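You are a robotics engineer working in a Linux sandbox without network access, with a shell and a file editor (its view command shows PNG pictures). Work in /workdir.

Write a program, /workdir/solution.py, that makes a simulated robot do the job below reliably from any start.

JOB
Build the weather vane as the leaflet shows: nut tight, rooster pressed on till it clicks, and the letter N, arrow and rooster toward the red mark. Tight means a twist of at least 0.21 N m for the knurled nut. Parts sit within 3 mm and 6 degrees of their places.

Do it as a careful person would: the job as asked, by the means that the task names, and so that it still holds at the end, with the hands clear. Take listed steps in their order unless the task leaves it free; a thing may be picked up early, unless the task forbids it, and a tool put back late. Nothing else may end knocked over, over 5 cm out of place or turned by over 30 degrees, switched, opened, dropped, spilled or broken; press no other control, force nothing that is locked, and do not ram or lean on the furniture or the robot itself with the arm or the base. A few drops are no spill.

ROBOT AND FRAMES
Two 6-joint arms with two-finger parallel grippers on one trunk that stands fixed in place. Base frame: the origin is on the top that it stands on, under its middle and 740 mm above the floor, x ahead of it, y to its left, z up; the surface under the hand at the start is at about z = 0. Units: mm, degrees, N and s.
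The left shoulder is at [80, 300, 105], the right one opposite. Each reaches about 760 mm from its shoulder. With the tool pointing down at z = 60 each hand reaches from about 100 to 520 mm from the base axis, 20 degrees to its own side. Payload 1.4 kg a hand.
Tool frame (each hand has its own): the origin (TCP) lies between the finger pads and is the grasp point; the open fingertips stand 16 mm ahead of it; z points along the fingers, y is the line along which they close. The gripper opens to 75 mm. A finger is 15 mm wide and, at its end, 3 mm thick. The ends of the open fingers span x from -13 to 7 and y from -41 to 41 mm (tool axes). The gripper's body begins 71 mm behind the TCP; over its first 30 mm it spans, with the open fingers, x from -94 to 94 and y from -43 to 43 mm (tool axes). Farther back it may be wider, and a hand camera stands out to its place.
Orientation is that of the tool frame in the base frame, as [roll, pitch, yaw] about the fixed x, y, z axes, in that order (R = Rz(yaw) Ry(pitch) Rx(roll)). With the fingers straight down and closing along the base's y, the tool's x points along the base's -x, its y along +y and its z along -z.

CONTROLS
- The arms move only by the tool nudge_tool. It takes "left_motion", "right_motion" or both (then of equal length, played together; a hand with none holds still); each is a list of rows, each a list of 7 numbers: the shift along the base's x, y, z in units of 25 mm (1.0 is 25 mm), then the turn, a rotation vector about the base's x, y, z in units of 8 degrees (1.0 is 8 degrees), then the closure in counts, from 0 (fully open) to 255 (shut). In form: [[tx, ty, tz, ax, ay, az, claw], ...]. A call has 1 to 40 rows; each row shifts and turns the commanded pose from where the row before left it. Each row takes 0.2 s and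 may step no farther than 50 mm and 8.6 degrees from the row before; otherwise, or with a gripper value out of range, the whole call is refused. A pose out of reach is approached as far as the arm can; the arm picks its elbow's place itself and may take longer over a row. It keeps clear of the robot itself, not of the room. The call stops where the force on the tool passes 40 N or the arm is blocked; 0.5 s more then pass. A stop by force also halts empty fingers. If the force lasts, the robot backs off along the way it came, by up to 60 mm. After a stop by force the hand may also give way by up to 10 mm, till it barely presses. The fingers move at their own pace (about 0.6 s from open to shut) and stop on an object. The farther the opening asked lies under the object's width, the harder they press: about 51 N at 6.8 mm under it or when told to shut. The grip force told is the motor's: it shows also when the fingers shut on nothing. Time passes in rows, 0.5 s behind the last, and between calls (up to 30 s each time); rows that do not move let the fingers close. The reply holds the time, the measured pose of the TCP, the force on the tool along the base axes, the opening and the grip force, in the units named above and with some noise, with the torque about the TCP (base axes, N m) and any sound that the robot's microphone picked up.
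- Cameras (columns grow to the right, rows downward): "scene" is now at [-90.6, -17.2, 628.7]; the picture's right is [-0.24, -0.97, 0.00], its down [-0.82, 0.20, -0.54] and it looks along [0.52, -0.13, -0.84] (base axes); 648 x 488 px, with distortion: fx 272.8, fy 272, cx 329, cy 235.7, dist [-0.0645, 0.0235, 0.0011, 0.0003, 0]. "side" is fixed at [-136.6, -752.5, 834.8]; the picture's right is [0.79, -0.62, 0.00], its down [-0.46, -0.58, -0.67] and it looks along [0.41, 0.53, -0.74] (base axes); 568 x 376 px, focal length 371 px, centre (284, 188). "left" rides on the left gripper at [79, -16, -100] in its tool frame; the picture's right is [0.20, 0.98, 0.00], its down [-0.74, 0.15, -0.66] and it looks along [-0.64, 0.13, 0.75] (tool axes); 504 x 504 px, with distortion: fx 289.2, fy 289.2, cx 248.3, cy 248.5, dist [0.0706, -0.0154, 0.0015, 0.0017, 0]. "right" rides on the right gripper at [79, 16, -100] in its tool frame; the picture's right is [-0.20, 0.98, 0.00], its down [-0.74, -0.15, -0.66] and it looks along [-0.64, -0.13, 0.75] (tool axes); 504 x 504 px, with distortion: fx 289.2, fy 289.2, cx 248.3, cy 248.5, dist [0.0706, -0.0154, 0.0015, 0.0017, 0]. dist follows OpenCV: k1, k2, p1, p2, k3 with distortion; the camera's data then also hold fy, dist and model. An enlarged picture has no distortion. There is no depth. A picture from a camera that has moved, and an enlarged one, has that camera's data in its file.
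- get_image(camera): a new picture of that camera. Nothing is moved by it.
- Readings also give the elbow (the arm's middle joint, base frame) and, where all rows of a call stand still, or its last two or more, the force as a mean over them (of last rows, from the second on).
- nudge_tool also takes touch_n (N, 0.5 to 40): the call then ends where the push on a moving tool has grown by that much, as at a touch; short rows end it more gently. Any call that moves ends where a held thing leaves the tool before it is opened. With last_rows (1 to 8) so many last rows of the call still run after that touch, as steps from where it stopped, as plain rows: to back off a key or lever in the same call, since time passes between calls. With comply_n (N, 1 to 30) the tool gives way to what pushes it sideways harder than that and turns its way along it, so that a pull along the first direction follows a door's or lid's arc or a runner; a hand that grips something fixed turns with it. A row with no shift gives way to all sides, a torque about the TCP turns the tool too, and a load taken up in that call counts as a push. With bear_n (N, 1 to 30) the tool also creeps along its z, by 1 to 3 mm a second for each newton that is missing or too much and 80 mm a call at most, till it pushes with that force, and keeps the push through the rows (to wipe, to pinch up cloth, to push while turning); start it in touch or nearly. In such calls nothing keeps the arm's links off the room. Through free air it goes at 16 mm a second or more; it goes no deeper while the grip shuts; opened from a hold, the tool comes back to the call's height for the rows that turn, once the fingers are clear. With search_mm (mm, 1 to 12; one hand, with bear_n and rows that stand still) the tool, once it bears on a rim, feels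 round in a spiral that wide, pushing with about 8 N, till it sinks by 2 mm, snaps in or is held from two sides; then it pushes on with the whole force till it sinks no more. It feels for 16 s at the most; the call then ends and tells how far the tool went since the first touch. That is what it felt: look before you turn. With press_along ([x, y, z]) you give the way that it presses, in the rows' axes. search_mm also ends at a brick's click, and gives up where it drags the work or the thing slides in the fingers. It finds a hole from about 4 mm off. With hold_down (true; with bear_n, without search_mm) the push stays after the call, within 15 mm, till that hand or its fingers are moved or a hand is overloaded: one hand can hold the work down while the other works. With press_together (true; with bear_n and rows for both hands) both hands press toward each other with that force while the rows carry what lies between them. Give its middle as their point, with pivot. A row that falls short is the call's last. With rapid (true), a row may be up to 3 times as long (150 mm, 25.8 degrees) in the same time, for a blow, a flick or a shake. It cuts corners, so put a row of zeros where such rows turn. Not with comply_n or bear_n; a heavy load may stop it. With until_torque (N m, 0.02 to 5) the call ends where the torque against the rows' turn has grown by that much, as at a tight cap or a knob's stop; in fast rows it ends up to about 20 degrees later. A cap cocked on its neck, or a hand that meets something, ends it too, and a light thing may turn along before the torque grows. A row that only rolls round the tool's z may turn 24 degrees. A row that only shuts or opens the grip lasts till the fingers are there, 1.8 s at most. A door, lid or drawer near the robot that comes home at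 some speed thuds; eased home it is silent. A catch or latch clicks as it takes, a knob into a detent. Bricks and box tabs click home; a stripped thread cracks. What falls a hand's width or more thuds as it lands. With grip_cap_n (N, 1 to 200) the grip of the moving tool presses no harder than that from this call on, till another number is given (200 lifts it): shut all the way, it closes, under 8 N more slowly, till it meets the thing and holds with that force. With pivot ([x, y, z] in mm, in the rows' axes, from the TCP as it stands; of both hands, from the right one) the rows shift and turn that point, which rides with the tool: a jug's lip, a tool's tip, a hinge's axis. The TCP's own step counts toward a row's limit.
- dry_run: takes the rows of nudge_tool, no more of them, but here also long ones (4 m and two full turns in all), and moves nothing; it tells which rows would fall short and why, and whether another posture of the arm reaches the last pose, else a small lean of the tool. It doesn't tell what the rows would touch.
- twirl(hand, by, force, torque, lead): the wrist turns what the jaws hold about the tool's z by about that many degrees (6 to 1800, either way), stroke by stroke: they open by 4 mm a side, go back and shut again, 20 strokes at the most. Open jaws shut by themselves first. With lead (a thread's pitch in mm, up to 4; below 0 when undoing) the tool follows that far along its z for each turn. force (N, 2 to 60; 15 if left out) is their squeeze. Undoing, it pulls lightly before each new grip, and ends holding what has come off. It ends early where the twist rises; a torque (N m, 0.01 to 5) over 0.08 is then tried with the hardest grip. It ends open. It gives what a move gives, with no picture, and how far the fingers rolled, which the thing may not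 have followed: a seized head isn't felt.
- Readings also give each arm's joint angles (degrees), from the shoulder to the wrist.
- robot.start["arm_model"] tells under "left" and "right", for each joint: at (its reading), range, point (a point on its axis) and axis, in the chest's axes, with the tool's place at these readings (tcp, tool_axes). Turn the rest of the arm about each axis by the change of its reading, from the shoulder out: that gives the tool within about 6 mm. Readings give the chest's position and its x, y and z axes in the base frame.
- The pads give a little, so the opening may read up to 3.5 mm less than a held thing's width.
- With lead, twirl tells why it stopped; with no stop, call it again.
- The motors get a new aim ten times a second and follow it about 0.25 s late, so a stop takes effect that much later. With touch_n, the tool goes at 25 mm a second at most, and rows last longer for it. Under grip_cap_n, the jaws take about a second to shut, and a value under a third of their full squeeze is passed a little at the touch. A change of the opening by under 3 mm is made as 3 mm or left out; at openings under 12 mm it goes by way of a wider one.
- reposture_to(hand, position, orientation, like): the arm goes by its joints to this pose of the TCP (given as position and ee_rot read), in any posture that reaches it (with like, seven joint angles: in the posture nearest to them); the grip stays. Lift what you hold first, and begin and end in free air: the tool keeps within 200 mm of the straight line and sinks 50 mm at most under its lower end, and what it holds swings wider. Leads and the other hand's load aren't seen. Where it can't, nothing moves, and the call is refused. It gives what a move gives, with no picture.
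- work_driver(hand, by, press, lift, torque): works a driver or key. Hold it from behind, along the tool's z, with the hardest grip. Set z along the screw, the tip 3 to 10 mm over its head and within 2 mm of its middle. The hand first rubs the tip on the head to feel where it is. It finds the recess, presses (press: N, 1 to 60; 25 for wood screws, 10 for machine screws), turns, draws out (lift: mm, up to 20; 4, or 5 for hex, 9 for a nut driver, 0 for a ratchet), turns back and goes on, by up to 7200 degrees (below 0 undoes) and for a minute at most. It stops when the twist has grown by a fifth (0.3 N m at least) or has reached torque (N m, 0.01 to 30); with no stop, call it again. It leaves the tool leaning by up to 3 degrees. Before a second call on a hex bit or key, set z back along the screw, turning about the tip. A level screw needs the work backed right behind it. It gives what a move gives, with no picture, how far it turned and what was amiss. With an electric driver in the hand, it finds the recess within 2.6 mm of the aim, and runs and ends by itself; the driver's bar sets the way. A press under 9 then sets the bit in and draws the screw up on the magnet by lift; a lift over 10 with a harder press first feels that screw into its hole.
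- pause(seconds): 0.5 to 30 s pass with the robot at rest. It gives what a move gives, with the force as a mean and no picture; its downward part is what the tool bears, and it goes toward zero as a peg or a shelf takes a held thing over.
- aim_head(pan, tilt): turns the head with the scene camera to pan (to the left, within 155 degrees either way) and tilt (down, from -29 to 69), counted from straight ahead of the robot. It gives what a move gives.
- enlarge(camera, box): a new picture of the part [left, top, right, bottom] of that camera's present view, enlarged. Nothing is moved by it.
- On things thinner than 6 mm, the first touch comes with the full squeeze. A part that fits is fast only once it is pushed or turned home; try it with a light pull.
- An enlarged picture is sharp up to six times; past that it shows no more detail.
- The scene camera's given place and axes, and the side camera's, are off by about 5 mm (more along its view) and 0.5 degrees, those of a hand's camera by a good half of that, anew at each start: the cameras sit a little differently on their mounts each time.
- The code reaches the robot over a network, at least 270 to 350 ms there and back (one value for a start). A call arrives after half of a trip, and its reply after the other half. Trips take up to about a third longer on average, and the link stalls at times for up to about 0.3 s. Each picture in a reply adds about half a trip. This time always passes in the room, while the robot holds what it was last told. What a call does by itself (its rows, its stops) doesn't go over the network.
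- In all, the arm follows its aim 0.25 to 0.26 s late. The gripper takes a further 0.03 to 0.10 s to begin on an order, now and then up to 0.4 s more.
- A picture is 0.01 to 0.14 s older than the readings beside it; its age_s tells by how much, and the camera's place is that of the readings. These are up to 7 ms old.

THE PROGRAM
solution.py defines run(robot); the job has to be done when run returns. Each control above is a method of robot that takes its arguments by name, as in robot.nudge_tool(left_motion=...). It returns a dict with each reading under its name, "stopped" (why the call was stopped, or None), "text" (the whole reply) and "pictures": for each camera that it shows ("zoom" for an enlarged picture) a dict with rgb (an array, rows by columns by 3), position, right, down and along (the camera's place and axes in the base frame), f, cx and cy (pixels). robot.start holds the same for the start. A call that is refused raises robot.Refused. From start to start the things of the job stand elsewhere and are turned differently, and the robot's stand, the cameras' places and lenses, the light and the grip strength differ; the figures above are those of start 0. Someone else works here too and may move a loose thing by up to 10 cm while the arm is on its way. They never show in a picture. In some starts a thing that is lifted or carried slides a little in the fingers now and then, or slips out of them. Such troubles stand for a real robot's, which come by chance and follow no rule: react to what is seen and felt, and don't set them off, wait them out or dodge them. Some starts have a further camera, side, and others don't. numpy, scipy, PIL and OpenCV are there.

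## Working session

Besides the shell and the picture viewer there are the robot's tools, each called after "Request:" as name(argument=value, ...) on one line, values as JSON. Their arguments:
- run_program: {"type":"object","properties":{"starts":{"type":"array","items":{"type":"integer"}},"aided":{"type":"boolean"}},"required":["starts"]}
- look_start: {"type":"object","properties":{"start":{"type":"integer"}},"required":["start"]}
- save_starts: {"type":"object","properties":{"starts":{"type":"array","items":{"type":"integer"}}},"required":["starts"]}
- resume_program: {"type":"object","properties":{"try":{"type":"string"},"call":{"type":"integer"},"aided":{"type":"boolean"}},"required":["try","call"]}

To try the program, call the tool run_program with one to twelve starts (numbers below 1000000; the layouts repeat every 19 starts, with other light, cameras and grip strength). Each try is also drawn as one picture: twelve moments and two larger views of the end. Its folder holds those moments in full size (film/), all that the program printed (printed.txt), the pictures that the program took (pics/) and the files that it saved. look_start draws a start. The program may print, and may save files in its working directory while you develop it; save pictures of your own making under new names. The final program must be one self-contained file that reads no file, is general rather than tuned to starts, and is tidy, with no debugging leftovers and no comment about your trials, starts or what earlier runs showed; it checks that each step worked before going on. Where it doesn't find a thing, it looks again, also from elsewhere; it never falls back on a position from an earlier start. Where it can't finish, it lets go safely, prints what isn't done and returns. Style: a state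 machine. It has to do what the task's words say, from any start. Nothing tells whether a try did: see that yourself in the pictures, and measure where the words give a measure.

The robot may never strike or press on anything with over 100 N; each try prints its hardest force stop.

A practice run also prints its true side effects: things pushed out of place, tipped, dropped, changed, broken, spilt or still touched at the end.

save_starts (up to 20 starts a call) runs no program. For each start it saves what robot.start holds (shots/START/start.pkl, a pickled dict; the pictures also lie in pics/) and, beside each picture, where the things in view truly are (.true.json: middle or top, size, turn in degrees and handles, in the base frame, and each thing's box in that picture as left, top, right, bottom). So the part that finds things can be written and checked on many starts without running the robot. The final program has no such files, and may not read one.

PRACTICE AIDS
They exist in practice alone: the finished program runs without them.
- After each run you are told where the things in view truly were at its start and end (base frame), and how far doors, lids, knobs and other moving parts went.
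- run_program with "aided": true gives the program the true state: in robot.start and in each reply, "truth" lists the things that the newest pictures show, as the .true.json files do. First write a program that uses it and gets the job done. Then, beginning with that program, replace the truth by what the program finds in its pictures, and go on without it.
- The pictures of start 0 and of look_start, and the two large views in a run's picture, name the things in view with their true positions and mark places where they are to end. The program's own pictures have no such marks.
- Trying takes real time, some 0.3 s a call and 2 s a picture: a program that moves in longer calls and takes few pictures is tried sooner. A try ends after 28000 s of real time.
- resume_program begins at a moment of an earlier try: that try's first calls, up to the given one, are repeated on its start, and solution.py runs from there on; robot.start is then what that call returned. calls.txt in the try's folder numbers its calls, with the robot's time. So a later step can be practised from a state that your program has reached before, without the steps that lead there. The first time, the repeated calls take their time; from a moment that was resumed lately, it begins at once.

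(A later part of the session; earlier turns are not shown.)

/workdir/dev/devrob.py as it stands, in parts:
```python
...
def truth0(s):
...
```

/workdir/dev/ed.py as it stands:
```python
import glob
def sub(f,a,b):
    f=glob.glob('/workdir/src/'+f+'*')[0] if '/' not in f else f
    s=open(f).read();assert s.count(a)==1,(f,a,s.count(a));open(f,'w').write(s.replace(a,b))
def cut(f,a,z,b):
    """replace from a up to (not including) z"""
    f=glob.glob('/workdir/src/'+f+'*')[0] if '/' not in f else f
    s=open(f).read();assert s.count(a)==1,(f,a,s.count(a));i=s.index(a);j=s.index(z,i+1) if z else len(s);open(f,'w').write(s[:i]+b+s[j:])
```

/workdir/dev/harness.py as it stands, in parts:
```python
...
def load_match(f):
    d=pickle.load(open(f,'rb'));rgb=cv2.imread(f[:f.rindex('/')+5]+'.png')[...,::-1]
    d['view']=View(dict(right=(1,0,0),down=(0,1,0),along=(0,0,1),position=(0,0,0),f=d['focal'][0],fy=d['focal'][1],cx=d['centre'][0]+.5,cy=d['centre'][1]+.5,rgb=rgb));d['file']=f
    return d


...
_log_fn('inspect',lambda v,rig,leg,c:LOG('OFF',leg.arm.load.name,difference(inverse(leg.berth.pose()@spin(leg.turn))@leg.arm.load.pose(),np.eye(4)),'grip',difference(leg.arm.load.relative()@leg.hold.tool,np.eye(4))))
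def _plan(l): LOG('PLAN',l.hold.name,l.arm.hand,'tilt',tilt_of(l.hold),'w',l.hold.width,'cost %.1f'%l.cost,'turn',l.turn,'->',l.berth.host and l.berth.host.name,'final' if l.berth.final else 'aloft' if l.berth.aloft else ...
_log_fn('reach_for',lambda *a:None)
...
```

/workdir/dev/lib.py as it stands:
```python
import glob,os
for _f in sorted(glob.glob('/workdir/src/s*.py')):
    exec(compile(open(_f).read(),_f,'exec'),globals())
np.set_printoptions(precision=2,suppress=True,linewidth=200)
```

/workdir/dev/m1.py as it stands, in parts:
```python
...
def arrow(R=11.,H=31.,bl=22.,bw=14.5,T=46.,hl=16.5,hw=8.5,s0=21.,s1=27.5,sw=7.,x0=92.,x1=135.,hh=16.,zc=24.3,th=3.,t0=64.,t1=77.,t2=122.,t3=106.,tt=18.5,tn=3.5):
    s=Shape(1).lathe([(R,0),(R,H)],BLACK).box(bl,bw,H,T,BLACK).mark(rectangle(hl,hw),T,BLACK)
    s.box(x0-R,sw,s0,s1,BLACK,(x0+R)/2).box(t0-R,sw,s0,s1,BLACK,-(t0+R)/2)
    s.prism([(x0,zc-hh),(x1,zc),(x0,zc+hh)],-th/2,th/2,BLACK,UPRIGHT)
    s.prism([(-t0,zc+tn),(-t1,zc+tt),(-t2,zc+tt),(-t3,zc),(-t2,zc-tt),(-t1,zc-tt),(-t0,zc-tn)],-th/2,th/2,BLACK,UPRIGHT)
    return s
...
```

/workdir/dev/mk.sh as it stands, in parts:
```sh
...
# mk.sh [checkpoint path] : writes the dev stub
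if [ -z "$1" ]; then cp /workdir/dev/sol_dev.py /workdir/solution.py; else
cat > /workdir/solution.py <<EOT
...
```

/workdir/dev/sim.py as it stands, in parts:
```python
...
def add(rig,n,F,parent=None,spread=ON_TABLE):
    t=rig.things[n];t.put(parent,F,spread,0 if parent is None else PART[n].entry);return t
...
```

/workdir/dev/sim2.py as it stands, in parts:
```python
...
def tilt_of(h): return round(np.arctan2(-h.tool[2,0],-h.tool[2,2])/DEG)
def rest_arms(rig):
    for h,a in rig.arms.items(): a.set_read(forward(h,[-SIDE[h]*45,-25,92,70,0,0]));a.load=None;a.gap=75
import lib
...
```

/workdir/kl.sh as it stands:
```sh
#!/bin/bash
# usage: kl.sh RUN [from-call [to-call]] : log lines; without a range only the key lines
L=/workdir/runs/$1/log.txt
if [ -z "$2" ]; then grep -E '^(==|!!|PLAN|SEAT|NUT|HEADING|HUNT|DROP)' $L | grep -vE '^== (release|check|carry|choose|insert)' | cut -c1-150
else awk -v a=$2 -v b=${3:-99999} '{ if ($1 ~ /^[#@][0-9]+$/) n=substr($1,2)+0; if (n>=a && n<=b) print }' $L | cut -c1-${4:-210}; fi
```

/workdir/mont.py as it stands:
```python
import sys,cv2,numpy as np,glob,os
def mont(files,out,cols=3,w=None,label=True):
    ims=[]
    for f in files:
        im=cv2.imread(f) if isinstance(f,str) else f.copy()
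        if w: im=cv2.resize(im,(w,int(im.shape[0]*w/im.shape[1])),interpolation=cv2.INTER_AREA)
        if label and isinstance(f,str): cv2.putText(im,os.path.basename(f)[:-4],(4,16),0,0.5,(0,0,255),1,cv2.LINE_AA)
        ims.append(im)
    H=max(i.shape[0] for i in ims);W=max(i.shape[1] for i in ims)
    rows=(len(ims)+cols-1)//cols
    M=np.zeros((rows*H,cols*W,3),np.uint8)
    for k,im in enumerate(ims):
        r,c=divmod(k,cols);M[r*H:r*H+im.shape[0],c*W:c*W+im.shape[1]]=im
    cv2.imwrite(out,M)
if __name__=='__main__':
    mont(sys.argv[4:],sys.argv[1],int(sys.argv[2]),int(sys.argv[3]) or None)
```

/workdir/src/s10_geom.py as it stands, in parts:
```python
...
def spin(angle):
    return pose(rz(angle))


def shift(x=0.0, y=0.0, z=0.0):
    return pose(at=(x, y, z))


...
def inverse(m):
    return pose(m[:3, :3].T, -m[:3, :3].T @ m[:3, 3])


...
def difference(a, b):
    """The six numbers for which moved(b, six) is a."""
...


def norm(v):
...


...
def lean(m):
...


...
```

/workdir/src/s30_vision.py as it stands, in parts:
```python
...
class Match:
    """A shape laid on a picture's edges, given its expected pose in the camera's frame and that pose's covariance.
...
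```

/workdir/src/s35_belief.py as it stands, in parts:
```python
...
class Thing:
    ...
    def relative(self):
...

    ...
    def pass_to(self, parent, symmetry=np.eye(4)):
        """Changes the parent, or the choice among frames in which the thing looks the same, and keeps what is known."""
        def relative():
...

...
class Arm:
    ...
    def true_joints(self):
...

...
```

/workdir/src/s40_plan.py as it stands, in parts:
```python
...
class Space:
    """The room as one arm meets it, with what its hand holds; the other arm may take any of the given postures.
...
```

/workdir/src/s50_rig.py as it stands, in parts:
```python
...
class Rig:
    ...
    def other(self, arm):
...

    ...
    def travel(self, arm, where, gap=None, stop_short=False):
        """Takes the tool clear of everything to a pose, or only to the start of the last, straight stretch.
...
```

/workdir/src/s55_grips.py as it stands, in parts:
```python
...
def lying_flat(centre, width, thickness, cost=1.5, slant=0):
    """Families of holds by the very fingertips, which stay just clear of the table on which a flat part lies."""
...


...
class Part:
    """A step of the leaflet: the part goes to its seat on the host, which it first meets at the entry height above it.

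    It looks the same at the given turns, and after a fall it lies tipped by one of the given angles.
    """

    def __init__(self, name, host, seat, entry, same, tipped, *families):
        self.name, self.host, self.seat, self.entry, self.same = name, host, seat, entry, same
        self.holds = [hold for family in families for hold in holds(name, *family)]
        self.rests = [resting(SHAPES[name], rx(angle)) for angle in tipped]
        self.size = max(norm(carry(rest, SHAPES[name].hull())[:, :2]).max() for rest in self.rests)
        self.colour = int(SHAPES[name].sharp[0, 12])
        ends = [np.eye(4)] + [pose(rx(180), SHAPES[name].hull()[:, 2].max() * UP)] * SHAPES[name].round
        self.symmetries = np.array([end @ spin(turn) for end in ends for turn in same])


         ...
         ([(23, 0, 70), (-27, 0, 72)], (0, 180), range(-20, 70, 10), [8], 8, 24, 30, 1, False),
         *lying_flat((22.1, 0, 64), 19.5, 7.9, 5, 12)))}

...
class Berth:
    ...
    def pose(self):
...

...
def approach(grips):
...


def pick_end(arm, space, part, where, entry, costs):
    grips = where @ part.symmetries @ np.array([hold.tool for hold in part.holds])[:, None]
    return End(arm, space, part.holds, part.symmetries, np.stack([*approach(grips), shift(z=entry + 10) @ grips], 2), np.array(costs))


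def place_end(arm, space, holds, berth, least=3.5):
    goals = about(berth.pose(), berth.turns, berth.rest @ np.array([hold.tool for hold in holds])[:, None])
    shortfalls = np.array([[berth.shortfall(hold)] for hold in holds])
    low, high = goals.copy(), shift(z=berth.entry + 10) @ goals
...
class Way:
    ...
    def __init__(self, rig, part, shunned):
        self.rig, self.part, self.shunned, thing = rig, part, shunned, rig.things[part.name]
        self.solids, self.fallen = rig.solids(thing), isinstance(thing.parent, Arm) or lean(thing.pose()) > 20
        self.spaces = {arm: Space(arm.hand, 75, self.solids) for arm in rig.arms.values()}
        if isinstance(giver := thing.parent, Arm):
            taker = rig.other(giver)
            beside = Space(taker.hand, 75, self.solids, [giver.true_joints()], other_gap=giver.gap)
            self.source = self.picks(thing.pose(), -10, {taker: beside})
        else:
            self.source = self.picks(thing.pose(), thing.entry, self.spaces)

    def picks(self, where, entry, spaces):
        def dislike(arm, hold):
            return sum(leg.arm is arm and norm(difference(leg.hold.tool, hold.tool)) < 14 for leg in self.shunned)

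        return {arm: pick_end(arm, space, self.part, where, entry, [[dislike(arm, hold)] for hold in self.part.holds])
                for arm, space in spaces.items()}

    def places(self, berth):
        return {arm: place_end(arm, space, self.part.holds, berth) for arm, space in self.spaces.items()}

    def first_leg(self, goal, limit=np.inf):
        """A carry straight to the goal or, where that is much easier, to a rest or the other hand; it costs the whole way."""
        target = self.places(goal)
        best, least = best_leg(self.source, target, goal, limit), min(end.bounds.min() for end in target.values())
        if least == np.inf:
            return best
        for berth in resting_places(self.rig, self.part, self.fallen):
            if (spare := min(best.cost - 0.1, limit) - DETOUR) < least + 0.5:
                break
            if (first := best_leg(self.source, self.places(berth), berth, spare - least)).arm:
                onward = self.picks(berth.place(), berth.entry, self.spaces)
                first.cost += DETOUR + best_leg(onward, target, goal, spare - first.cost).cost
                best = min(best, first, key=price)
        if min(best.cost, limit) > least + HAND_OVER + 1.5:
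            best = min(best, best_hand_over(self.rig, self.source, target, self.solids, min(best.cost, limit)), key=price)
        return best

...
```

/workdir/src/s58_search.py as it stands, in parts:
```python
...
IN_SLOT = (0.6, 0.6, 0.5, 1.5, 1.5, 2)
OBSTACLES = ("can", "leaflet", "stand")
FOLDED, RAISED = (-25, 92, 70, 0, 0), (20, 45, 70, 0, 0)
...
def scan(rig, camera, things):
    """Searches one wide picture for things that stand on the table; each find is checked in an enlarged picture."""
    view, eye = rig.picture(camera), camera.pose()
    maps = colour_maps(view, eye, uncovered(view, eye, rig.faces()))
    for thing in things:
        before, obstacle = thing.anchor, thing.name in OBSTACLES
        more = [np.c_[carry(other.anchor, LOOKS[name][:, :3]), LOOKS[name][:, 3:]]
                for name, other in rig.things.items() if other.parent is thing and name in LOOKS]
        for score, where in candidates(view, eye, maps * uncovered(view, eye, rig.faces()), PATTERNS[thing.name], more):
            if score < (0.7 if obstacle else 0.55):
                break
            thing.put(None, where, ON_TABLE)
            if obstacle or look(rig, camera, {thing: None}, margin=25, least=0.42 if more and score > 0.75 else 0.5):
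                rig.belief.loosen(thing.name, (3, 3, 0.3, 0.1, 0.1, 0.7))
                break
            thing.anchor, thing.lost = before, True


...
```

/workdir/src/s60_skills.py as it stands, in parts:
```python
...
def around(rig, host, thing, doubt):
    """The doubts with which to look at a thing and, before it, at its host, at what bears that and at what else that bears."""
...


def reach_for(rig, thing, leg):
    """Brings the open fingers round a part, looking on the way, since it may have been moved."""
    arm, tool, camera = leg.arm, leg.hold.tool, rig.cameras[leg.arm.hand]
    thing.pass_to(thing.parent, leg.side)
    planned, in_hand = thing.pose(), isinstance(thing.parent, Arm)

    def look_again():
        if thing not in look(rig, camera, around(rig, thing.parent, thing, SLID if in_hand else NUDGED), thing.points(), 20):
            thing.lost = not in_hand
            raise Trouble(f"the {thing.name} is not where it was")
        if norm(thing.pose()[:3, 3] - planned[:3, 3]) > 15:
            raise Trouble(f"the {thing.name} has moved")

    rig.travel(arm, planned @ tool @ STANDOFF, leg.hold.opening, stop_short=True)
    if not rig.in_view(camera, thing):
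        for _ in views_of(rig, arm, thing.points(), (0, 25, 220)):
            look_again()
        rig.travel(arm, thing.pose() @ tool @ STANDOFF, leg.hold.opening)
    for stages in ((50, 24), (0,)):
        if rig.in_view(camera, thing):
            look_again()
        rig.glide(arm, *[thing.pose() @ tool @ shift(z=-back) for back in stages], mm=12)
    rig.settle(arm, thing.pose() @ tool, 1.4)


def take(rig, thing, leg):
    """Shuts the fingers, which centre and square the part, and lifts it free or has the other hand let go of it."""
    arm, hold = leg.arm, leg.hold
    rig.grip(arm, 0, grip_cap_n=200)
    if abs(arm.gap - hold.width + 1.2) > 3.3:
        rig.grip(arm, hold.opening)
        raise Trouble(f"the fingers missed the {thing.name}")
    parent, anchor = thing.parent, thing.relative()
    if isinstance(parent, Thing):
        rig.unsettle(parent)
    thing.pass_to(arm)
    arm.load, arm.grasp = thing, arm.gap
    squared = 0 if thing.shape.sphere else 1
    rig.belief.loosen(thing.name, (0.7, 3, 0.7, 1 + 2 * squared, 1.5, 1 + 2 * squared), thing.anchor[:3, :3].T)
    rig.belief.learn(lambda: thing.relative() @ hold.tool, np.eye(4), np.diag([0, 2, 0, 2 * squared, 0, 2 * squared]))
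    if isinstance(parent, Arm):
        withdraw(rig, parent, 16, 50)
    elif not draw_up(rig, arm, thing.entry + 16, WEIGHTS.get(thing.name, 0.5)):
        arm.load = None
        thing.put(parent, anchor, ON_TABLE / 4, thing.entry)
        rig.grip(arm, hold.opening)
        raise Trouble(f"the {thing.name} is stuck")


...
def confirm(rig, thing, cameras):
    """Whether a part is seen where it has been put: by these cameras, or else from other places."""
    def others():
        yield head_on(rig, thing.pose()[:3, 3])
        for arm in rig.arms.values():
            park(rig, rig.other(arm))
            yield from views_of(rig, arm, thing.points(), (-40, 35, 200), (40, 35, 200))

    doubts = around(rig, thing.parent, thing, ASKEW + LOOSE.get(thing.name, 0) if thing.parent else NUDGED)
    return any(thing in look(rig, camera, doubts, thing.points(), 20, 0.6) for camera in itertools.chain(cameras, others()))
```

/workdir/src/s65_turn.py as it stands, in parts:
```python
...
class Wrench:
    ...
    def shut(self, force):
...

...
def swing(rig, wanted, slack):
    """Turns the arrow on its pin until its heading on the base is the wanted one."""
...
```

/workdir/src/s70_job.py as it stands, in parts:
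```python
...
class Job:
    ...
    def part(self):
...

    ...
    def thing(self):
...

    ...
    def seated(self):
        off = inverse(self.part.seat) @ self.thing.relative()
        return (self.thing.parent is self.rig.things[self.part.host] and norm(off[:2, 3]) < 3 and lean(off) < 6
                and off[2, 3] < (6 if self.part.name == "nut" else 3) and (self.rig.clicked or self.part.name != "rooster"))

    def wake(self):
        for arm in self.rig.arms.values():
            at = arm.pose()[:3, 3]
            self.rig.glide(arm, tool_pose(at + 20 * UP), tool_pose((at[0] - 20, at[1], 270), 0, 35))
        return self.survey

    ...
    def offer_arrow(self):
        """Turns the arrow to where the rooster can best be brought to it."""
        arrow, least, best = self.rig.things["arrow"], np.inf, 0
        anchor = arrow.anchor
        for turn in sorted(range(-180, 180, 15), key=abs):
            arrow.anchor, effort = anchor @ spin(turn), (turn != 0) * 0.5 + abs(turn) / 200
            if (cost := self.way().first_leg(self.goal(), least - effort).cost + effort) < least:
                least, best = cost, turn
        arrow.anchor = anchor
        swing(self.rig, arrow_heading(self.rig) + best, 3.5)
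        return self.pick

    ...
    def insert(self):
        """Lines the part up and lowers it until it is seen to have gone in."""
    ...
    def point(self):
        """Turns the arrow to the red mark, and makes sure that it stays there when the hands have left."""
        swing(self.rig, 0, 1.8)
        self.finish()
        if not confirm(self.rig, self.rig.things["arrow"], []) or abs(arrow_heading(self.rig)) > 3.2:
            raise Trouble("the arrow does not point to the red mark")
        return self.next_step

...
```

View /workdir/v/a.png

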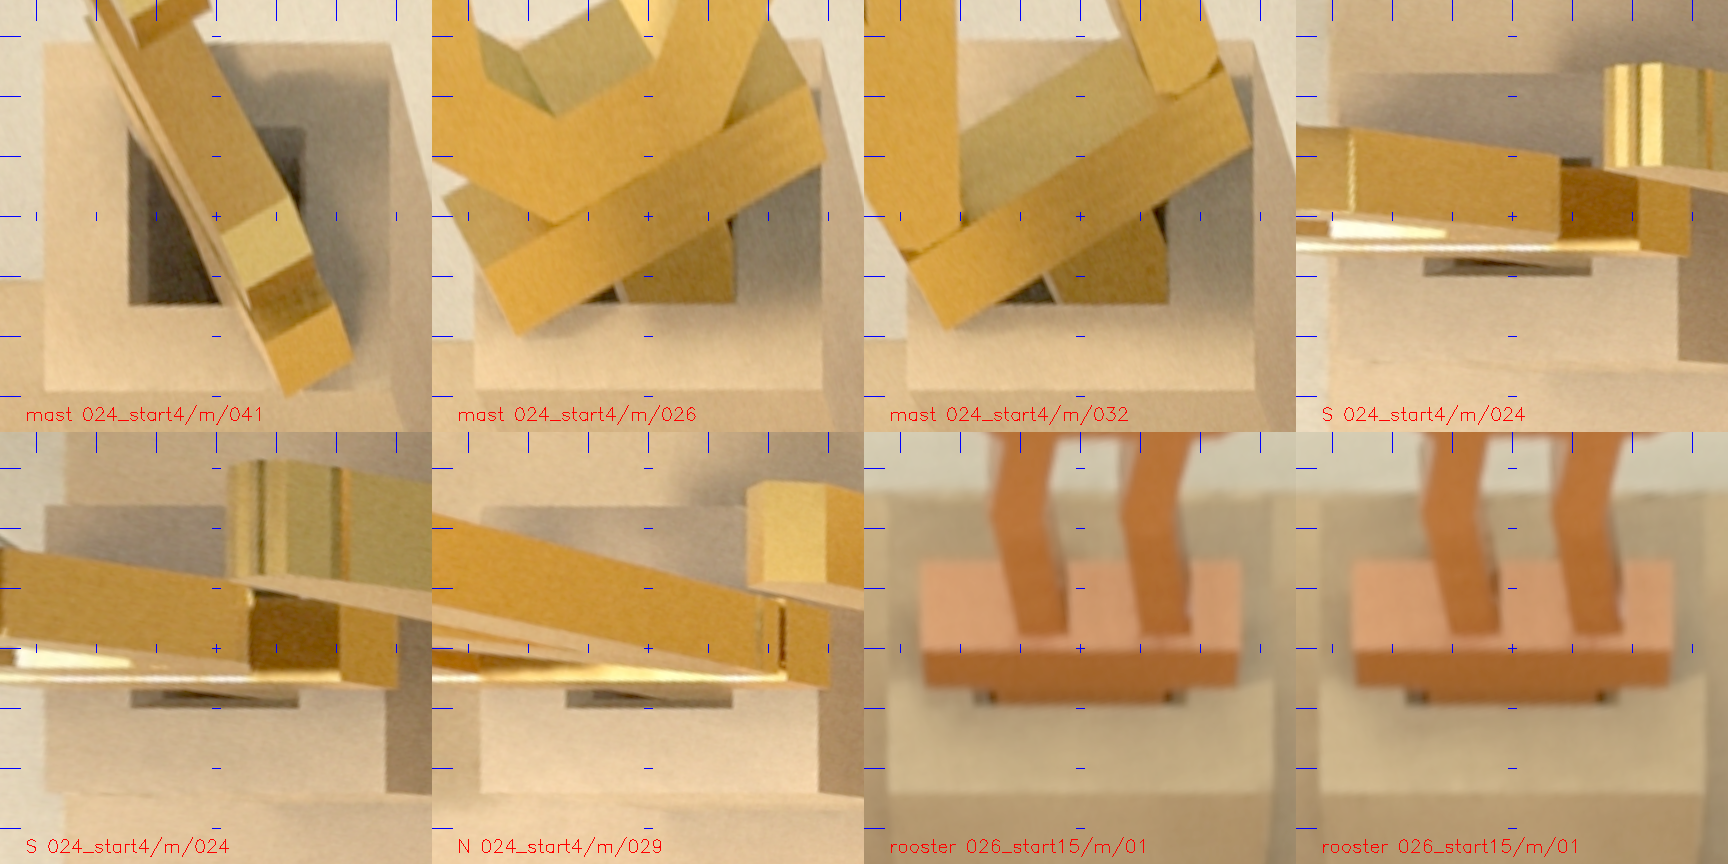

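```bash
cd /workdir/dev && cat > /tmp/e.py <<'EOF'
import sys;sys.path.insert(0,'/workdir/dev')
from ed import *
sub('s55','''    It looks the same at the given turns, and after a fall it lies tipped by one of the given angles.
    """

    def __init__(self, name, host, seat, entry, same, tipped, *families):
        self.name, self.host, self.seat, self.entry, self.same = name, host, seat, entry, same
''','''    It looks the same at the given turns, and after a fall it lies tipped by one of the given angles. In its slot on the
    holder it has so much play that the fingers may meet it at one of the skews, and turn it as they shut.
    """

    def __init__(self, name, host, seat, entry, same, tipped, *families, skews=()):
        self.name, self.host, self.seat, self.entry, self.same, self.skews = name, host, seat, entry, same, skews
''')
sub('s55','*lying_flat((22.1, 0, 64), 19.5, 7.9, 5, 12)','*lying_flat((22.1, 0, 64), 19.5, 7.9, 5, 12), skews=(-8, -4, 4, 8)')
sub('s55','''def pick_end(arm, space, part, where, entry, costs):
    grips = where @ part.symmetries @ np.array([hold.tool for hold in part.holds])[:, None]
    return End(arm, space, part.holds, part.symmetries, np.stack([*approach(grips), shift(z=entry + 10) @ grips], 2), np.array(costs))
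''','''def pick_end(arm, space, part, where, entry, costs):
    """The turns of this end are sides: a frame in which the part looks the same, and a skew."""
    sides = list(itertools.product(part.symmetries, (0, *part.skews) if entry > 0 else [0]))
    frames = np.array([where @ symmetry @ spin(skew) for symmetry, skew in sides])
    grips = frames @ np.array([hold.tool for hold in part.holds])[:, None]
    ways = np.stack([*approach(grips), shift(z=entry + 10) @ grips], 2)
    return End(arm, space, part.holds, sides, ways, np.add(costs, [abs(skew) / 12 for _, skew in sides]))
''')
sub('s60','''    arm, tool, camera = leg.arm, leg.hold.tool, rig.cameras[leg.arm.hand]
    thing.pass_to(thing.parent, leg.side)
''','''    arm, camera, (symmetry, skew) = leg.arm, rig.cameras[leg.arm.hand], leg.side
    tool, opening = spin(skew) @ leg.hold.tool, leg.hold.opening + 1.5 * abs(skew)
    thing.pass_to(thing.parent, symmetry)
''')
sub('s60','rig.travel(arm, planned @ tool @ STANDOFF, leg.hold.opening, stop_short=True)','rig.travel(arm, planned @ tool @ STANDOFF, opening, stop_short=True)')
sub('s60','rig.travel(arm, thing.pose() @ tool @ STANDOFF, leg.hold.opening)','rig.travel(arm, thing.pose() @ tool @ STANDOFF, opening)')
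sub('s60','''    thing.pass_to(arm)
''','''    thing.pass_to(arm, spin(leg.side[1]))
''')
sub('/workdir/dev/harness.py',"'turn',l.turn,","'turn',l.turn,'skew',l.side and l.side[1],")
sub('/workdir/dev/sim2.py',"        rest_arms(rig)\n        if pl.berth.aloft","        if pl.side[1]: t+='s%d'%pl.side[1]\n        rest_arms(rig)\n        if pl.berth.aloft")
EOF
python3 /tmp/e.py; time python3 sim2.py rooster 12 15 16 2 13
```

```text
12 roo:L44/2.7@-119s-8 5.1s
15 roo:L46/2.9@45s8 2.9s
16 roo:R62/2.7@0s-8 13.0s
2 roo:L46/0.9@-119 33.6s
13 roo:R52/1.2@-29s-8 18.0s
real	1m13.175s
user	1m12.970s
sys	0m0.452s
```

```bash
cd /workdir/dev && cat > /tmp/e.py <<'EOF'
import sys;sys.path.insert(0,'/workdir/dev')
from ed import *
sub('s55','abs(skew) / 12 for','abs(skew) / 6 for')
sub('s55','''        self.rig, self.part, self.shunned, thing = rig, part, shunned, rig.things[part.name]
        self.solids, self.fallen = rig.solids(thing), isinstance(thing.parent, Arm) or lean(thing.pose()) > 20
        self.spaces = {arm: Space(arm.hand, 75, self.solids) for arm in rig.arms.values()}
        if isinstance(giver := thing.parent, Arm):
            taker = rig.other(giver)
            beside = Space(taker.hand, 75, self.solids, [giver.true_joints()], other_gap=giver.gap)
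            self.source = self.picks(thing.pose(), -10, {taker: beside})
        else:
            self.source = self.picks(thing.pose(), thing.entry, self.spaces)
''','''        self.rig, self.part, self.shunned, thing = rig, part, shunned, rig.things[part.name]
        self.fallen = isinstance(thing.parent, Arm) or lean(thing.pose()) > 20
        if isinstance(giver := thing.parent, Arm):
            taker = rig.other(giver)
            beside = Space(taker.hand, 75, self.solids(), [giver.true_joints()], other_gap=giver.gap)
            self.source = self.picks(thing.pose(), -10, {taker: beside})
        else:
            self.source = self.picks(thing.pose(), thing.entry, self.spaces())

    def solids(self):
        return self.rig.solids(self.rig.things[self.part.name])

    def spaces(self):
        return {arm: Space(arm.hand, 75, self.solids()) for arm in self.rig.arms.values()}
''')
sub('s55','for arm, space in self.spaces.items()}','for arm, space in self.spaces().items()}')
sub('s55','berth.entry, self.spaces)','berth.entry, self.spaces())')
sub('s55','target, self.solids, min','target, self.solids(), min')
sub('s70','''        anchor = arrow.anchor
''','''        anchor, way = arrow.anchor, self.way()
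''')
sub('s70','(cost := self.way().first_leg','(cost := way.first_leg')
EOF
python3 /tmp/e.py; time python3 sim2.py rooster; cat ../solution.py
```

```text
0 roo:R48/0.3@-45 5.0s
1 roo:R48/0.3@-59 3.0s
2 roo:L46/0.9@-119 14.3s
3 roo:R48/0.7@-105 1.8s
4 roo:R48/0.8@-75 3.2s
5 roo:R48/0.3@-75 5.5s
6 roo:R48/0.4@-59 4.4s
7 roo:L48/0.5@-90 5.8s
8 roo:R50/0.4@-45 4.0s
9 roo:R48/0.4@-59 3.5s
10 roo:R48/0.4@-45 3.6s
11 roo:R48/0.3@-45 5.8s
12 roo:L44/3.4@-119s-8 4.3s
13 roo:R56/1.4@-29 4.9s
14 roo:L48/1.0@-119 13.1s
15 roo:L46/3.5@45s4 2.4s
16 roo:L46/2.1@-119 2.0s
17 roo:R48/0.3@-45 3.9s
18 roo:R48/0.2@-59 4.4s
import sys;sys.path.insert(0,'/workdir/dev')
from harness import *
def run(robot):
    devrun(robot,only=['mast','arrow','rooster'])
real	1m35.501s
user	1m35.517s
sys	0m0.356s
```

Request:
run_program(starts=[12,15])

```text
start 12: the program ran to its end; ended at 370 s after 188 calls; force stops 0; side effects: none; picture: runs/027_start12/film.png
truly, at the start (base frame, mm): vane mast middle [376.0, 272.0, 115.0], turned -71.0 degrees; spacer sleeve middle [167.0, 19.0, 13.0], turned -162.0 degrees; large copper ball middle [257.0, -216.0, 25.0], turned -55.0 degrees; compass cross middle [469.0, -113.0, 12.0], turned -16.0 degrees; north letter middle [255.0, 346.0, 41.0], turned -71.0 degrees; east letter middle [294.0, 233.0, 41.0], turned -71.0 degrees; south letter middle [235.0, 403.0, 41.0], turned -71.0 degrees; west letter middle [275.0, 289.0, 41.0], turned -71.0 degrees; small copper ball middle [228.0, -450.0, 16.0], turned 43.0 degrees; vane arrow middle [273.0, 109.0, 24.0], turned -171.0 degrees; knurled nut middle [376.0, -351.0, 7.0], turned 106.0 degrees; copper rooster middle [331.0, 403.0, 70.0], turned -71.0 degrees; letter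 holder middle [307.0, 333.0, 22.0], turned -71.0 degrees; arrow stand middle [500.0, 320.0, 16.0], turned -90.0 degrees; weather vane leaflet middle [698.0, -220.0, 133.0], turned -90.0 degrees; porch watering can middle [740.0, 450.0, 151.0], turned -85.0 degrees
truly, at the end (base frame, mm): vane mast middle [390.0, 50.0, 128.0], turned -90.0 degrees; spacer sleeve middle [167.0, 19.0, 13.0], turned -162.0 degrees; large copper ball middle [257.0, -216.0, 25.0], turned -55.0 degrees; compass cross middle [469.0, -113.0, 12.0], turned -16.0 degrees; north letter middle [256.0, 346.0, 41.0], turned -71.0 degrees; east letter middle [295.0, 233.0, 41.0], turned -71.0 degrees; south letter middle [236.0, 403.0, 41.0], turned -71.0 degrees; west letter middle [275.0, 290.0, 41.0], turned -71.0 degrees; small copper ball middle [228.0, -450.0, 16.0], turned 43.0 degrees; vane arrow middle [390.0, 44.0, 227.0], turned -90.0 degrees; knurled nut middle [376.0, -351.0, 7.0], turned 106.0 degrees; copper rooster middle [391.0, 62.0, 293.0], turned -90.0 degrees; letter holder middle [308.0, 333.0, 22.0], turned -71.0 degrees; arrow stand middle [500.0, 320.0, 16.0], turned -90.0 degrees; weather vane leaflet middle [698.0, -220.0, 133.0], turned -90.0 degrees
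pick: the arrow is not where it was
calls 188 real 285

start 15: the program ran to its end; ended at 284 s after 152 calls; force stops 0; side effects: none; picture: runs/027_start15/film.png
truly, at the start (base frame, mm): vane mast middle [397.0, 248.0, 115.0], turned -72.0 degrees; spacer sleeve middle [343.0, 101.0, 13.0], turned -144.0 degrees; large copper ball middle [242.0, -236.0, 25.0], turned 110.0 degrees; compass cross middle [428.0, -298.0, 12.0], turned 137.0 degrees; north letter middle [277.0, 325.0, 41.0], turned -72.0 degrees; east letter middle [314.0, 211.0, 41.0], turned -72.0 degrees; south letter middle [259.0, 382.0, 41.0], turned -72.0 degrees; west letter middle [296.0, 268.0, 41.0], turned -72.0 degrees; small copper ball middle [268.0, -25.0, 16.0], turned -177.0 degrees; vane arrow middle [567.0, 174.0, 23.0], turned -66.0 degrees; knurled nut middle [133.0, -211.0, 7.0], turned -100.0 degrees; copper rooster middle [354.0, 381.0, 70.0], turned -72.0 degrees; letter holder middle [329.0, 310.0, 22.0], turned -72.0 degrees; arrow stand middle [519.0, 223.0, 16.0], turned -85.0 degrees; weather vane leaflet middle [699.0, -235.0, 133.0], turned -91.0 degrees; porch watering can middle [740.0, 400.0, 151.0], turned -85.0 degrees
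truly, at the end (base frame, mm): vane mast middle [390.0, 0.0, 128.0], turned -89.0 degrees; spacer sleeve middle [343.0, 101.0, 13.0], turned -144.0 degrees; large copper ball middle [242.0, -236.0, 25.0], turned 110.0 degrees; compass cross middle [428.0, -298.0, 12.0], turned 137.0 degrees; north letter middle [277.0, 325.0, 41.0], turned -72.0 degrees; east letter middle [314.0, 211.0, 41.0], turned -72.0 degrees; south letter middle [259.0, 382.0, 41.0], turned -72.0 degrees; west letter middle [296.0, 268.0, 41.0], turned -72.0 degrees; small copper ball middle [268.0, -25.0, 16.0], turned -177.0 degrees; vane arrow middle [390.0, -6.0, 227.0], turned -91.0 degrees; knurled nut middle [133.0, -211.0, 7.0], turned -100.0 degrees; copper rooster middle [391.0, 12.0, 293.0], turned -91.0 degrees; letter holder middle [329.0, 310.0, 22.0], turned -72.0 degrees
calls 152 real 224
```

```bash
cd /workdir && ./kl.sh 027_start12; ./kl.sh 027_start15; n=$(grep -n 'TROUBLE' runs/027_start12/log.txt | head -1 | cut -d: -f1); sed -n "$((n-14)),$((n+3))p" runs/027_start12/log.txt | cut -c1-170
```

```text
== wake mast call 0 t0 real0
== survey mast call 2 t7 real3
== pick mast call 39 t70 real47
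PLAN mast left tilt 64 w 12 cost 0.5 turn 90 skew 0 -> base final [399. 57. 56.]
PLAN mast left tilt 65 w 12 cost 0.2 turn 90 skew None -> base final [398. 56. 56.]
SEAT mast [ 0.22 0.14 -0.12 0.02 -0.48 1.79]
== pick arrow call 68 t114 real90
PLAN arrow right tilt 50 w 21.8 cost 0.5 turn 30 skew 0 -> mast final [399. 58. 205.]
!! TROUBLE pick arrow call 72 Trouble('the arrow is not where it was')
== recover arrow call 72 t127 real99
== find arrow call 74 t130 real100
HUNT lay right call 76 [262. 142. 6.] 0.73 [290. 116. -0.] up [-0.1 0.07 0.99] yaw -168
HUNT lay left call 79 [273. 114. 23.] 0.83 [291. 112. 1.] up [-0.1 -0. 0.99] yaw -169
HUNT sure True [289.6 113. 0.2] up [-0.1 -0. 1. ] low -0.9
== pick arrow call 85 t154 real119
PLAN arrow left tilt 42 w 21.8 cost 0.3 turn 345 skew 0 -> mast final [400. 58. 205.]
PLAN arrow left tilt 42 w 21.8 cost 0.1 turn 345 skew None -> mast final [400. 58. 205.]
SEAT arrow [ -0.02 -0.07 -0.83 0.52 1.25 -15.36]
== offer_arrow rooster call 113 t199 real163
HEADING -15.9
HEADING -15.9
HEADING -119.0
== pick rooster call 122 t228 real185
PLAN rooster left tilt 42 w 8 cost 3.5 turn 0 skew -8 -> arrow final [399. 57. 250.]
PLAN rooster left tilt 42 w 8 cost 0.3 turn 0 skew None -> arrow final [399. 57. 250.]
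== click rooster call 144 t269 real220
SEAT rooster [-0.34 -0.87 -0.4 0.3 -3.31 9.23]
== point rooster call 154 t286 real235
HEADING -127.4
HEADING -40.3
HEADING -3.8
HEADING -0.1
== finish rooster call 181 t352 real275
HEADING 0.1
== finish - call 187 t366 real283
== wake mast call 0 t0 real0
== survey mast call 2 t6 real3
== pick mast call 37 t66 real44
PLAN mast left tilt 64 w 12 cost 0.5 turn 90 skew 0 -> base final [391. -0. 56.]
PLAN mast left tilt 65 w 12 cost 0.2 turn 90 skew None -> base final [391. -2. 56.]
SEAT mast [ 0.15 0.27 -0.05 0.06 0.12 -2.47]
== pick arrow call 65 t108 real83
PLAN arrow left tilt 42 w 21.8 cost 0.3 turn 330 skew 0 -> mast final [392. -0. 206.]
PLAN arrow left tilt 41 w 21.8 cost 0.2 turn 330 skew None -> mast final [392. -1. 206.]
SEAT arrow [ 0.02 -0.09 -0.88 0.08 0.55 -31.6 ]
== offer_arrow rooster call 92 t158 real130
HEADING -31.3
HEADING -31.3
HEADING 42.0
== pick rooster call 101 t186 real149
PLAN rooster left tilt 46 w 8 cost 3.6 turn 0 skew 8 -> arrow final [390. -0. 251.]
PLAN rooster left tilt 45 w 8 cost 0.6 turn 0 skew None -> arrow final [391. -0. 251.]
== click rooster call 126 t228 real188
SEAT rooster [-2.82 0.31 -0.12 0.22 -1.78 0.51]
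== point rooster call 135 t243 real201
HEADING 42.4
HEADING -0.9
== finish rooster call 145 t263 real213
HEADING -0.8
== finish - call 151 t279 real222
== check mast call 67 t114 real89
 @68 base found 0.79 n418 off[-0. 0.2 -0.3 -0.1 0.1 0. ] sd[0.1 0.6 1.3 0.2 0.2 0.2] cpu0.0
 @68 mast found 0.78 n439 off[-0.1 0.3 -1.4 0.7 1.7 -0.2] sd[0.5 0.8 1.3 1.2 2.5 1.2] cpu0.1
 @68 mast found 0.82 n442 off[-0.1 0.3 -1.8 1.4 2.8 -0.3] sd[1.3 4. 1.7 3.3 5.5 3.3] cpu0.1
SEAT mast [ 0.22 0.14 -0.12 0.02 -0.48 1.79]
== choose mast call 68 t114 real90
== choose arrow call 68 t114 real90
== pick arrow call 68 t114 real90
#69 t119.0 l n4 d[-25.2 -0.7 11.7 0. 0. -0.1] c175 -> p[338.6, 44.5, 154.6] F[-0.1, -0.1, -1.3] M[-0.03, -0.01, -0.02] gap23.5/0 
#70 t123.7 l n19 d[-91.5 408.6 136.7 7.2 14.8 45.2] c0 -> p[246.8, 454.2, 291.3] F[0.3, -0.7, -1.2] M[0.0, 0.03, 0.05] gap74.8/0 
PLAN arrow right tilt 50 w 21.8 cost 0.5 turn 30 skew 0 -> mast final [399. 58. 205.]
#71 t126.9 r n10 d[-124.2 130.2 -69. 3.5 -0.8 -5.4] c99 -> p[292.5, 46.0, 73.2] F[0.3, 2.0, 1.0] M[0.01, 0.06, 0.06] gap46.0/0 
 @72 arrow found 0.23 n666 off[-3.6 1.7 -2.1 0.7 0.7 1. ] sd[4. 1.7 4. 0.4 0.8 0.4] cpu0.1
 @72 arrow found 0.36 n695 off[-5.6 4.9 -6.7 0.5 6.5 -3.8] sd[5.6 1.9 5.7 1.2 4. 1.1] cpu0.1
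!! TROUBLE pick arrow call 72 Trouble('the arrow is not where it was')
== recover arrow call 72 t127 real99
#73 t129.0 r n2 d[-2.1 1.9 0.8 -0.1 -0.1 0.6] c99 -> p[291.0, 47.7, 73.9] F[-2.8, -2.7, -1.3] M[0.03, 0.06, 0.01] gap46.0/0 
#74 t130.1 l n1 d[-0.3 1.1 0.2 -0.3 -0.3 0.4] c0 -> p[246.6, 454.7, 291.5] F[0.3, -1.1, -0.4] M[-0.01, 0.01, 0.03] gap74.8/0 
```

```bash
cd /workdir/dev && python3 - <<'EOF'
from sim import *
for s in range(19):
    T=truth0(s);t=T['arrow'];print(s,t['centre'],t['size'],t['yaw'],t.get('tilt'),t['foot_top_z'],'| stand',T['stand']['centre'] if 'stand' in T else None, [ (n,x['tilt']) for n,x in T.items() if x.get('tilt') and n not in('arrow','leaflet')])
EOF
grep -E 'arrow' ../runs/027_start12/log.txt | head -12 | cut -c1-150; cd ..; python3 mont.py v/a.png 3 600 runs/027_start12/ov/0072.jpg runs/027_start12/ov/0079.jpg runs/027_start12/ov/0083.jpg; ls runs/027_start12/ov | tr '\n' ' '
```

```text
0 [534.0, 23.0, 23.0] [257.0, 22.0, 46.0] 82.0 0 [0.0, 46.0] | stand [450.0, 170.0, 16.0] []
1 [174.0, 195.0, 23.0] [257.0, 22.0, 46.0] -77.0 0 [0.0, 46.0] | stand [450.0, 120.0, 16.0] []
2 [548.0, 236.0, 24.0] [257.0, 22.0, 46.0] -122.0 2 [-4.0, 52.0] | stand [527.0, 189.0, 16.0] []
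3 [457.0, 29.0, 23.0] [257.0, 22.0, 46.0] -145.0 0 [0.0, 46.0] | stand [304.0, 120.0, 16.0] []
4 [508.0, -182.0, 23.0] [257.0, 22.0, 46.0] -115.0 0 [0.0, 46.0] | stand [441.0, -51.0, 16.0] []
5 [535.0, 59.0, 23.0] [257.0, 22.0, 46.0] -91.0 0 [0.0, 46.0] | stand [450.0, 20.0, 16.0] []
6 [584.0, 95.0, 23.0] [257.0, 22.0, 46.0] -81.0 0 [0.0, 46.0] | stand [500.0, 70.0, 16.0] []
7 [490.0, 387.0, 23.0] [257.0, 22.0, 46.0] -80.0 0 [0.0, 46.0] | stand [424.0, 503.0, 16.0] []
8 [315.0, 12.0, 23.0] [257.0, 22.0, 46.0] -176.0 0 [0.0, 46.0] | stand [500.0, 170.0, 16.0] []
9 [491.0, 136.0, 23.0] [257.0, 22.0, 46.0] 109.0 0 [0.0, 46.0] | stand [543.0, 85.0, 16.0] []
10 [517.0, 5.0, 23.0] [257.0, 22.0, 46.0] 65.0 0 [0.0, 46.0] | stand [500.0, 170.0, 16.0] []
11 [518.0, -20.0, 23.0] [257.0, 22.0, 46.0] -72.0 0 [0.0, 46.0] | stand [465.0, 25.0, 16.0] []
12 [273.0, 109.0, 24.0] [257.0, 22.0, 46.0] -171.0 6 [-13.0, 62.0] | stand [500.0, 320.0, 16.0] []
13 [506.0, -12.0, 23.0] [257.0, 22.0, 46.0] 103.0 0 [0.0, 46.0] | stand [500.0, 170.0, 16.0] []
14 [517.0, 82.0, 26.0] [257.0, 22.0, 46.0] -148.0 3 [-5.0, 57.0] | stand [523.0, 218.0, 16.0] []
15 [567.0, 174.0, 23.0] [257.0, 22.0, 46.0] -66.0 5 [-10.0, 57.0] | stand [519.0, 223.0, 16.0] []
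16 [567.0, 275.0, 23.0] [257.0, 22.0, 46.0] 101.0 0 [0.0, 46.0] | stand [543.0, 198.0, 16.0] []
17 [532.0, 167.0, 24.0] [257.0, 22.0, 46.0] -92.0 2 [-4.0, 52.0] | stand [498.0, 96.0, 16.0] []
18 [588.0, 49.0, 23.0] [257.0, 22.0, 46.0] -96.0 0 [0.0, 46.0] | stand [500.0, 70.0, 16.0] []
 @10 arrow found 0.34 n658 off[ -8.4 -12.6 8.8 0.2 1.7 1.9] sd[8.8 7.5 5.7 0.3 2.1 3.4] cpu0.1
 @11 arrow found 0.45 n590 off[ 2.8 2.7 -4.6 0.4 0.8 0.9] sd[10.2 8.1 6.6 0.3 2.1 3.4] cpu0.1
 @12 arrow found 0.56 n712 off[-13.2 -15.8 11.7 0.1 -0.4 -0.9] sd[8.8 7.5 5.7 0.3 2.1 3.4] cpu0.1
== choose arrow call 68 t114 real90
== pick arrow call 68 t114 real90
PLAN arrow right tilt 50 w 21.8 cost 0.5 turn 30 skew 0 -> mast final [399. 58. 205.]
 @72 arrow found 0.23 n666 off[-3.6 1.7 -2.1 0.7 0.7 1. ] sd[4. 1.7 4. 0.4 0.8 0.4] cpu0.1
 @72 arrow found 0.36 n695 off[-5.6 4.9 -6.7 0.5 6.5 -3.8] sd[5.6 1.9 5.7 1.2 4. 1.1] cpu0.1
!! TROUBLE pick arrow call 72 Trouble('the arrow is not where it was')
== recover arrow call 72 t127 real99
== choose arrow call 74 t130 real100
== find arrow call 74 t130 real100
0007.jpg 0008.jpg 0009.jpg 0010.jpg 0011.jpg 0012.jpg 0013.jpg 0014.jpg 0015.jpg 0016.jpg 0018.jpg 0019.jpg 0021.jpg 0023.jpg 0025.jpg 0027.jpg 0030.jpg 0031.jpg 0033.jpg 0035.jpg 0037.jpg 0039.jpg 0041.jpg 0043.jpg 0048.jpg 0052.jpg 0053.jpg 0056.jpg 0057.jpg 0060.jpg 0061.jpg 0063.jpg 0064.jpg 0068.jpg 0072.jpg 0076.jpg 0079.jpg 0081.jpg 0083.jpg 0085.jpg 0087.jpg 0089.jpg 0094.jpg 0098.jpg 0099.jpg 0101.jpg 0102.jpg 0105.jpg 0106.jpg 0108.jpg 0109.jpg 0113.jpg 0117.jpg 0122.jpg 0125.jpg 0127.jpg 0132.jpg 0136.jpg 0137.jpg 0140.jpg 0141.jpg 0143.jpg 0144.jpg 0154.jpg 0158.jpg 0163.jpg 0167.jpg 0172.jpg 0175.jpg 0181.jpg 0185.jpg 0187.jpg 
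```

```bash
cd /workdir/dev && cat > /tmp/e.py <<'EOF'
import sys;sys.path.insert(0,'/workdir/dev')
from ed import *
sub('s58','''OBSTACLES = ''','''TIPPY = {"arrow": np.array([0, 0, 1, 3, 3, 0])}  # on the table it may rest on its hub alone or sink onto its head
OBSTACLES = ''')
sub('s58','thing.put(None, where, ON_TABLE)','thing.put(None, where, ON_TABLE + TIPPY.get(thing.name, 0))')
sub('s60','''    planned, in_hand = thing.pose(), isinstance(thing.parent, Arm)
''','''    planned, in_hand = thing.pose(), isinstance(thing.parent, Arm)
    doubt = SLID if in_hand else NUDGED + TIPPY.get(thing.name, 0)
''')
sub('s60','around(rig, thing.parent, thing, SLID if in_hand else NUDGED)','around(rig, thing.parent, thing, doubt)')
sub('s60','''    doubts = around(rig, thing.parent, thing, ASKEW + LOOSE.get(thing.name, 0) if thing.parent else NUDGED)
''','''    doubt = ASKEW + LOOSE.get(thing.name, 0) if thing.parent else NUDGED + TIPPY.get(thing.name, 0)
    doubts = around(rig, thing.parent, thing, doubt)
''')
cut('s70','        off = inverse(self.part.seat) @ self.thing.relative()','    def wake','''        if self.thing.parent is not self.rig.things[self.part.host]:
            return False
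        if self.part.name == "rooster":
            return self.rig.clicked
        off = inverse(self.part.seat) @ self.thing.relative()
        return norm(off[:2, 3]) < 3 and lean(off) < 6 and off[2, 3] < (6 if self.part.name == "nut" else 3)

''')
sub('s70','''        swing(self.rig, 0, 1.8)
''','''        self.thing.put(self.thing.parent, self.part.seat, np.full(6, 0.4), self.part.entry)
        swing(self.rig, 0, 1.8)
''')
EOF
python3 /tmp/e.py; cat > u8.py <<'EOF'
from harness import *
for r,n in (('027_start12',10),('027_start12',11),('027_start12',12),('027_start12',72),('027_start15',10),('027_start15',11),('027_start15',12),('027_start15',69),('026_start5',10),('026_start5',11),('026_start5',12),('024_start9',10),('024_start9',11)):
    f='../runs/%s/m/%04d_arrow.pkl'%(r,n)
    if not os.path.exists(f): continue
    d=load_match(f);root=np.kron(np.eye(2),d['expected'][:3,:3])*[0,0,1,3,3,0]
    m=Match(d['view'],SHAPES['arrow'],d['expected'],d['covariance']+root@root.T,d['faces'].astype(float))
    print(r,n,'%.2f -> %.2f'%(d['found'],m.found),difference(inverse(d['expected'])@m.pose,np.eye(4)).round(1))
EOF
python3 u8.py
```

```text
027_start12 10 0.34 -> 0.38 [-4.2 -3.6  0.9 -6.1  5.1 -2.8]
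027_start12 11 0.45 -> 0.50 [-7.7 -2.1 -0.2 -4.4 -2.1 -0.9]
027_start12 12 0.56 -> 0.57 [26.1  4.1 -1.3 -0.3 -4.7  0.5]
027_start12 72 0.36 -> 0.38 [ 5.6 -6.1  2.6 -6.3 -2.3 12.3]
027_start15 10 0.71 -> 0.86 [-1.7 -4.3 -1.4  0.7  4.8  5.8]
027_start15 69 0.83 -> 0.83 [-1.2 -1.7  1.9 -1.2  4.5  5. ]
026_start5 10 0.88 -> 0.88 [-0.2  0.3  1.   0.2  0.1 -0.4]
024_start9 10 0.61 -> 0.82 [-6.1  0.2 -2.3  0.2  0.1  1.3]
```

```bash
cd /workdir && python3 mont.py v/a.png 3 600 runs/027_start12/ov/0010.jpg runs/027_start12/ov/0011.jpg runs/027_start12/ov/0012.jpg runs/027_start12/ov/0072.jpg runs/027_start12/ov/0076.jpg runs/027_start12/ov/0079.jpg; ./kl.sh 027_start12 1 18 130
```

```text
#1 t3.2 r n12 d[-20. 0. 140.1 -0.2 -35.5 0.1] c0 -> p[377.9, -298.2, 269.4] F[0.5, 0.6, 0.3] M[-0.01, 0.03, 0.01] gap75.0/0 
#2 t6.6 l n12 d[-20. 0. 139.8 0.2 -34.9 -0.3] c0 -> p[378.2, 298.6, 269.1] F[1.4, 0.2, 0.2] M[0.01, -0.01, 0.0] gap75.0/0 
== survey mast call 2 t7 real3
#3 t9.3 r n9 d[-132.3 -157.4 20.2 -2.8 -7.3 -40. ] c0 -> p[245.2, -456.0, 290.9] F[1.2, -0.9, 2.6] M[-0.02, 0.03, -0.06] gap75.0/0
#4 t11.9 l n9 d[-132.7 157.1 20.4 2.8 -7.5 39.9] c0 -> p[245.4, 455.6, 291.2] F[-0.1, 0.0, -1.1] M[-0.01, -0.05, 0.01] gap75.0/0 
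 @7 base found 0.61 n500 off[ 0.5 -1.7 7.3 0.5 2.8 3.6] sd[11.6 10.9 10.6 0.5 2.2 3.4] cpu0.1
 @8 holder found 0.66 n377 off[-14.1 1. 0.3 0.2 -0.7 -1. ] sd[9.5 8.4 6.6 0.3 2.1 3.4] cpu0.1
 @9 cross found 0.82 n500 off[-0.2 5.1 0.7 -0. 0.4 0.8] sd[9.4 7.8 6.2 0.3 2.1 3.4] cpu0.1
 @10 arrow found 0.34 n658 off[ -8.4 -12.6 8.8 0.2 1.7 1.9] sd[8.8 7.5 5.7 0.3 2.1 3.4] cpu0.1
 @11 arrow found 0.45 n590 off[ 2.8 2.7 -4.6 0.4 0.8 0.9] sd[10.2 8.1 6.6 0.3 2.1 3.4] cpu0.1
 @12 arrow found 0.56 n712 off[-13.2 -15.8 11.7 0.1 -0.4 -0.9] sd[8.8 7.5 5.7 0.3 2.1 3.4] cpu0.1
 @13 large ball found 0.91 n312 off[ 6.8 2.2 -2.1 -0.2 4.8 8. ] sd[8.7 7.5 5.8 0.2 2.1 3.4] cpu0.1
 @14 small ball found 0.86 n213 off[ 6.9 5.2 -3. -0.1 -0.4 -0.6] sd[8.7 7.7 6. 0.2 2.1 3.4] cpu0.1
 @15 sleeve found 0.88 n237 off[ 0.3 2.8 -1.8 -0.1 0.1 -0.1] sd[8.5 7.2 5.4 0.2 2.1 3.4] cpu0.1
 @16 nut found 0.85 n196 off[-0.9 4.6 -5.6 0. -0.1 -0.2] sd[8.6 7.3 5.8 0.2 2.1 3.4] cpu0.1
#17 t28.1 r n17 d[ 103.2 462.5 -145.6 -1. 25.4 86.4] c0 -> p[348.1, 6.7, 144.5] F[-3.6, -3.7, -2.1] M[-0.03, -0.01, 0.01] gap75.0/
 @18 other found 0.94 n240 off[-1.4 -2.8 4.2 -0.1 -0.4 -0.4] sd[2.9 2.9 5. 0.5 0.5 0.5] cpu0.1
```

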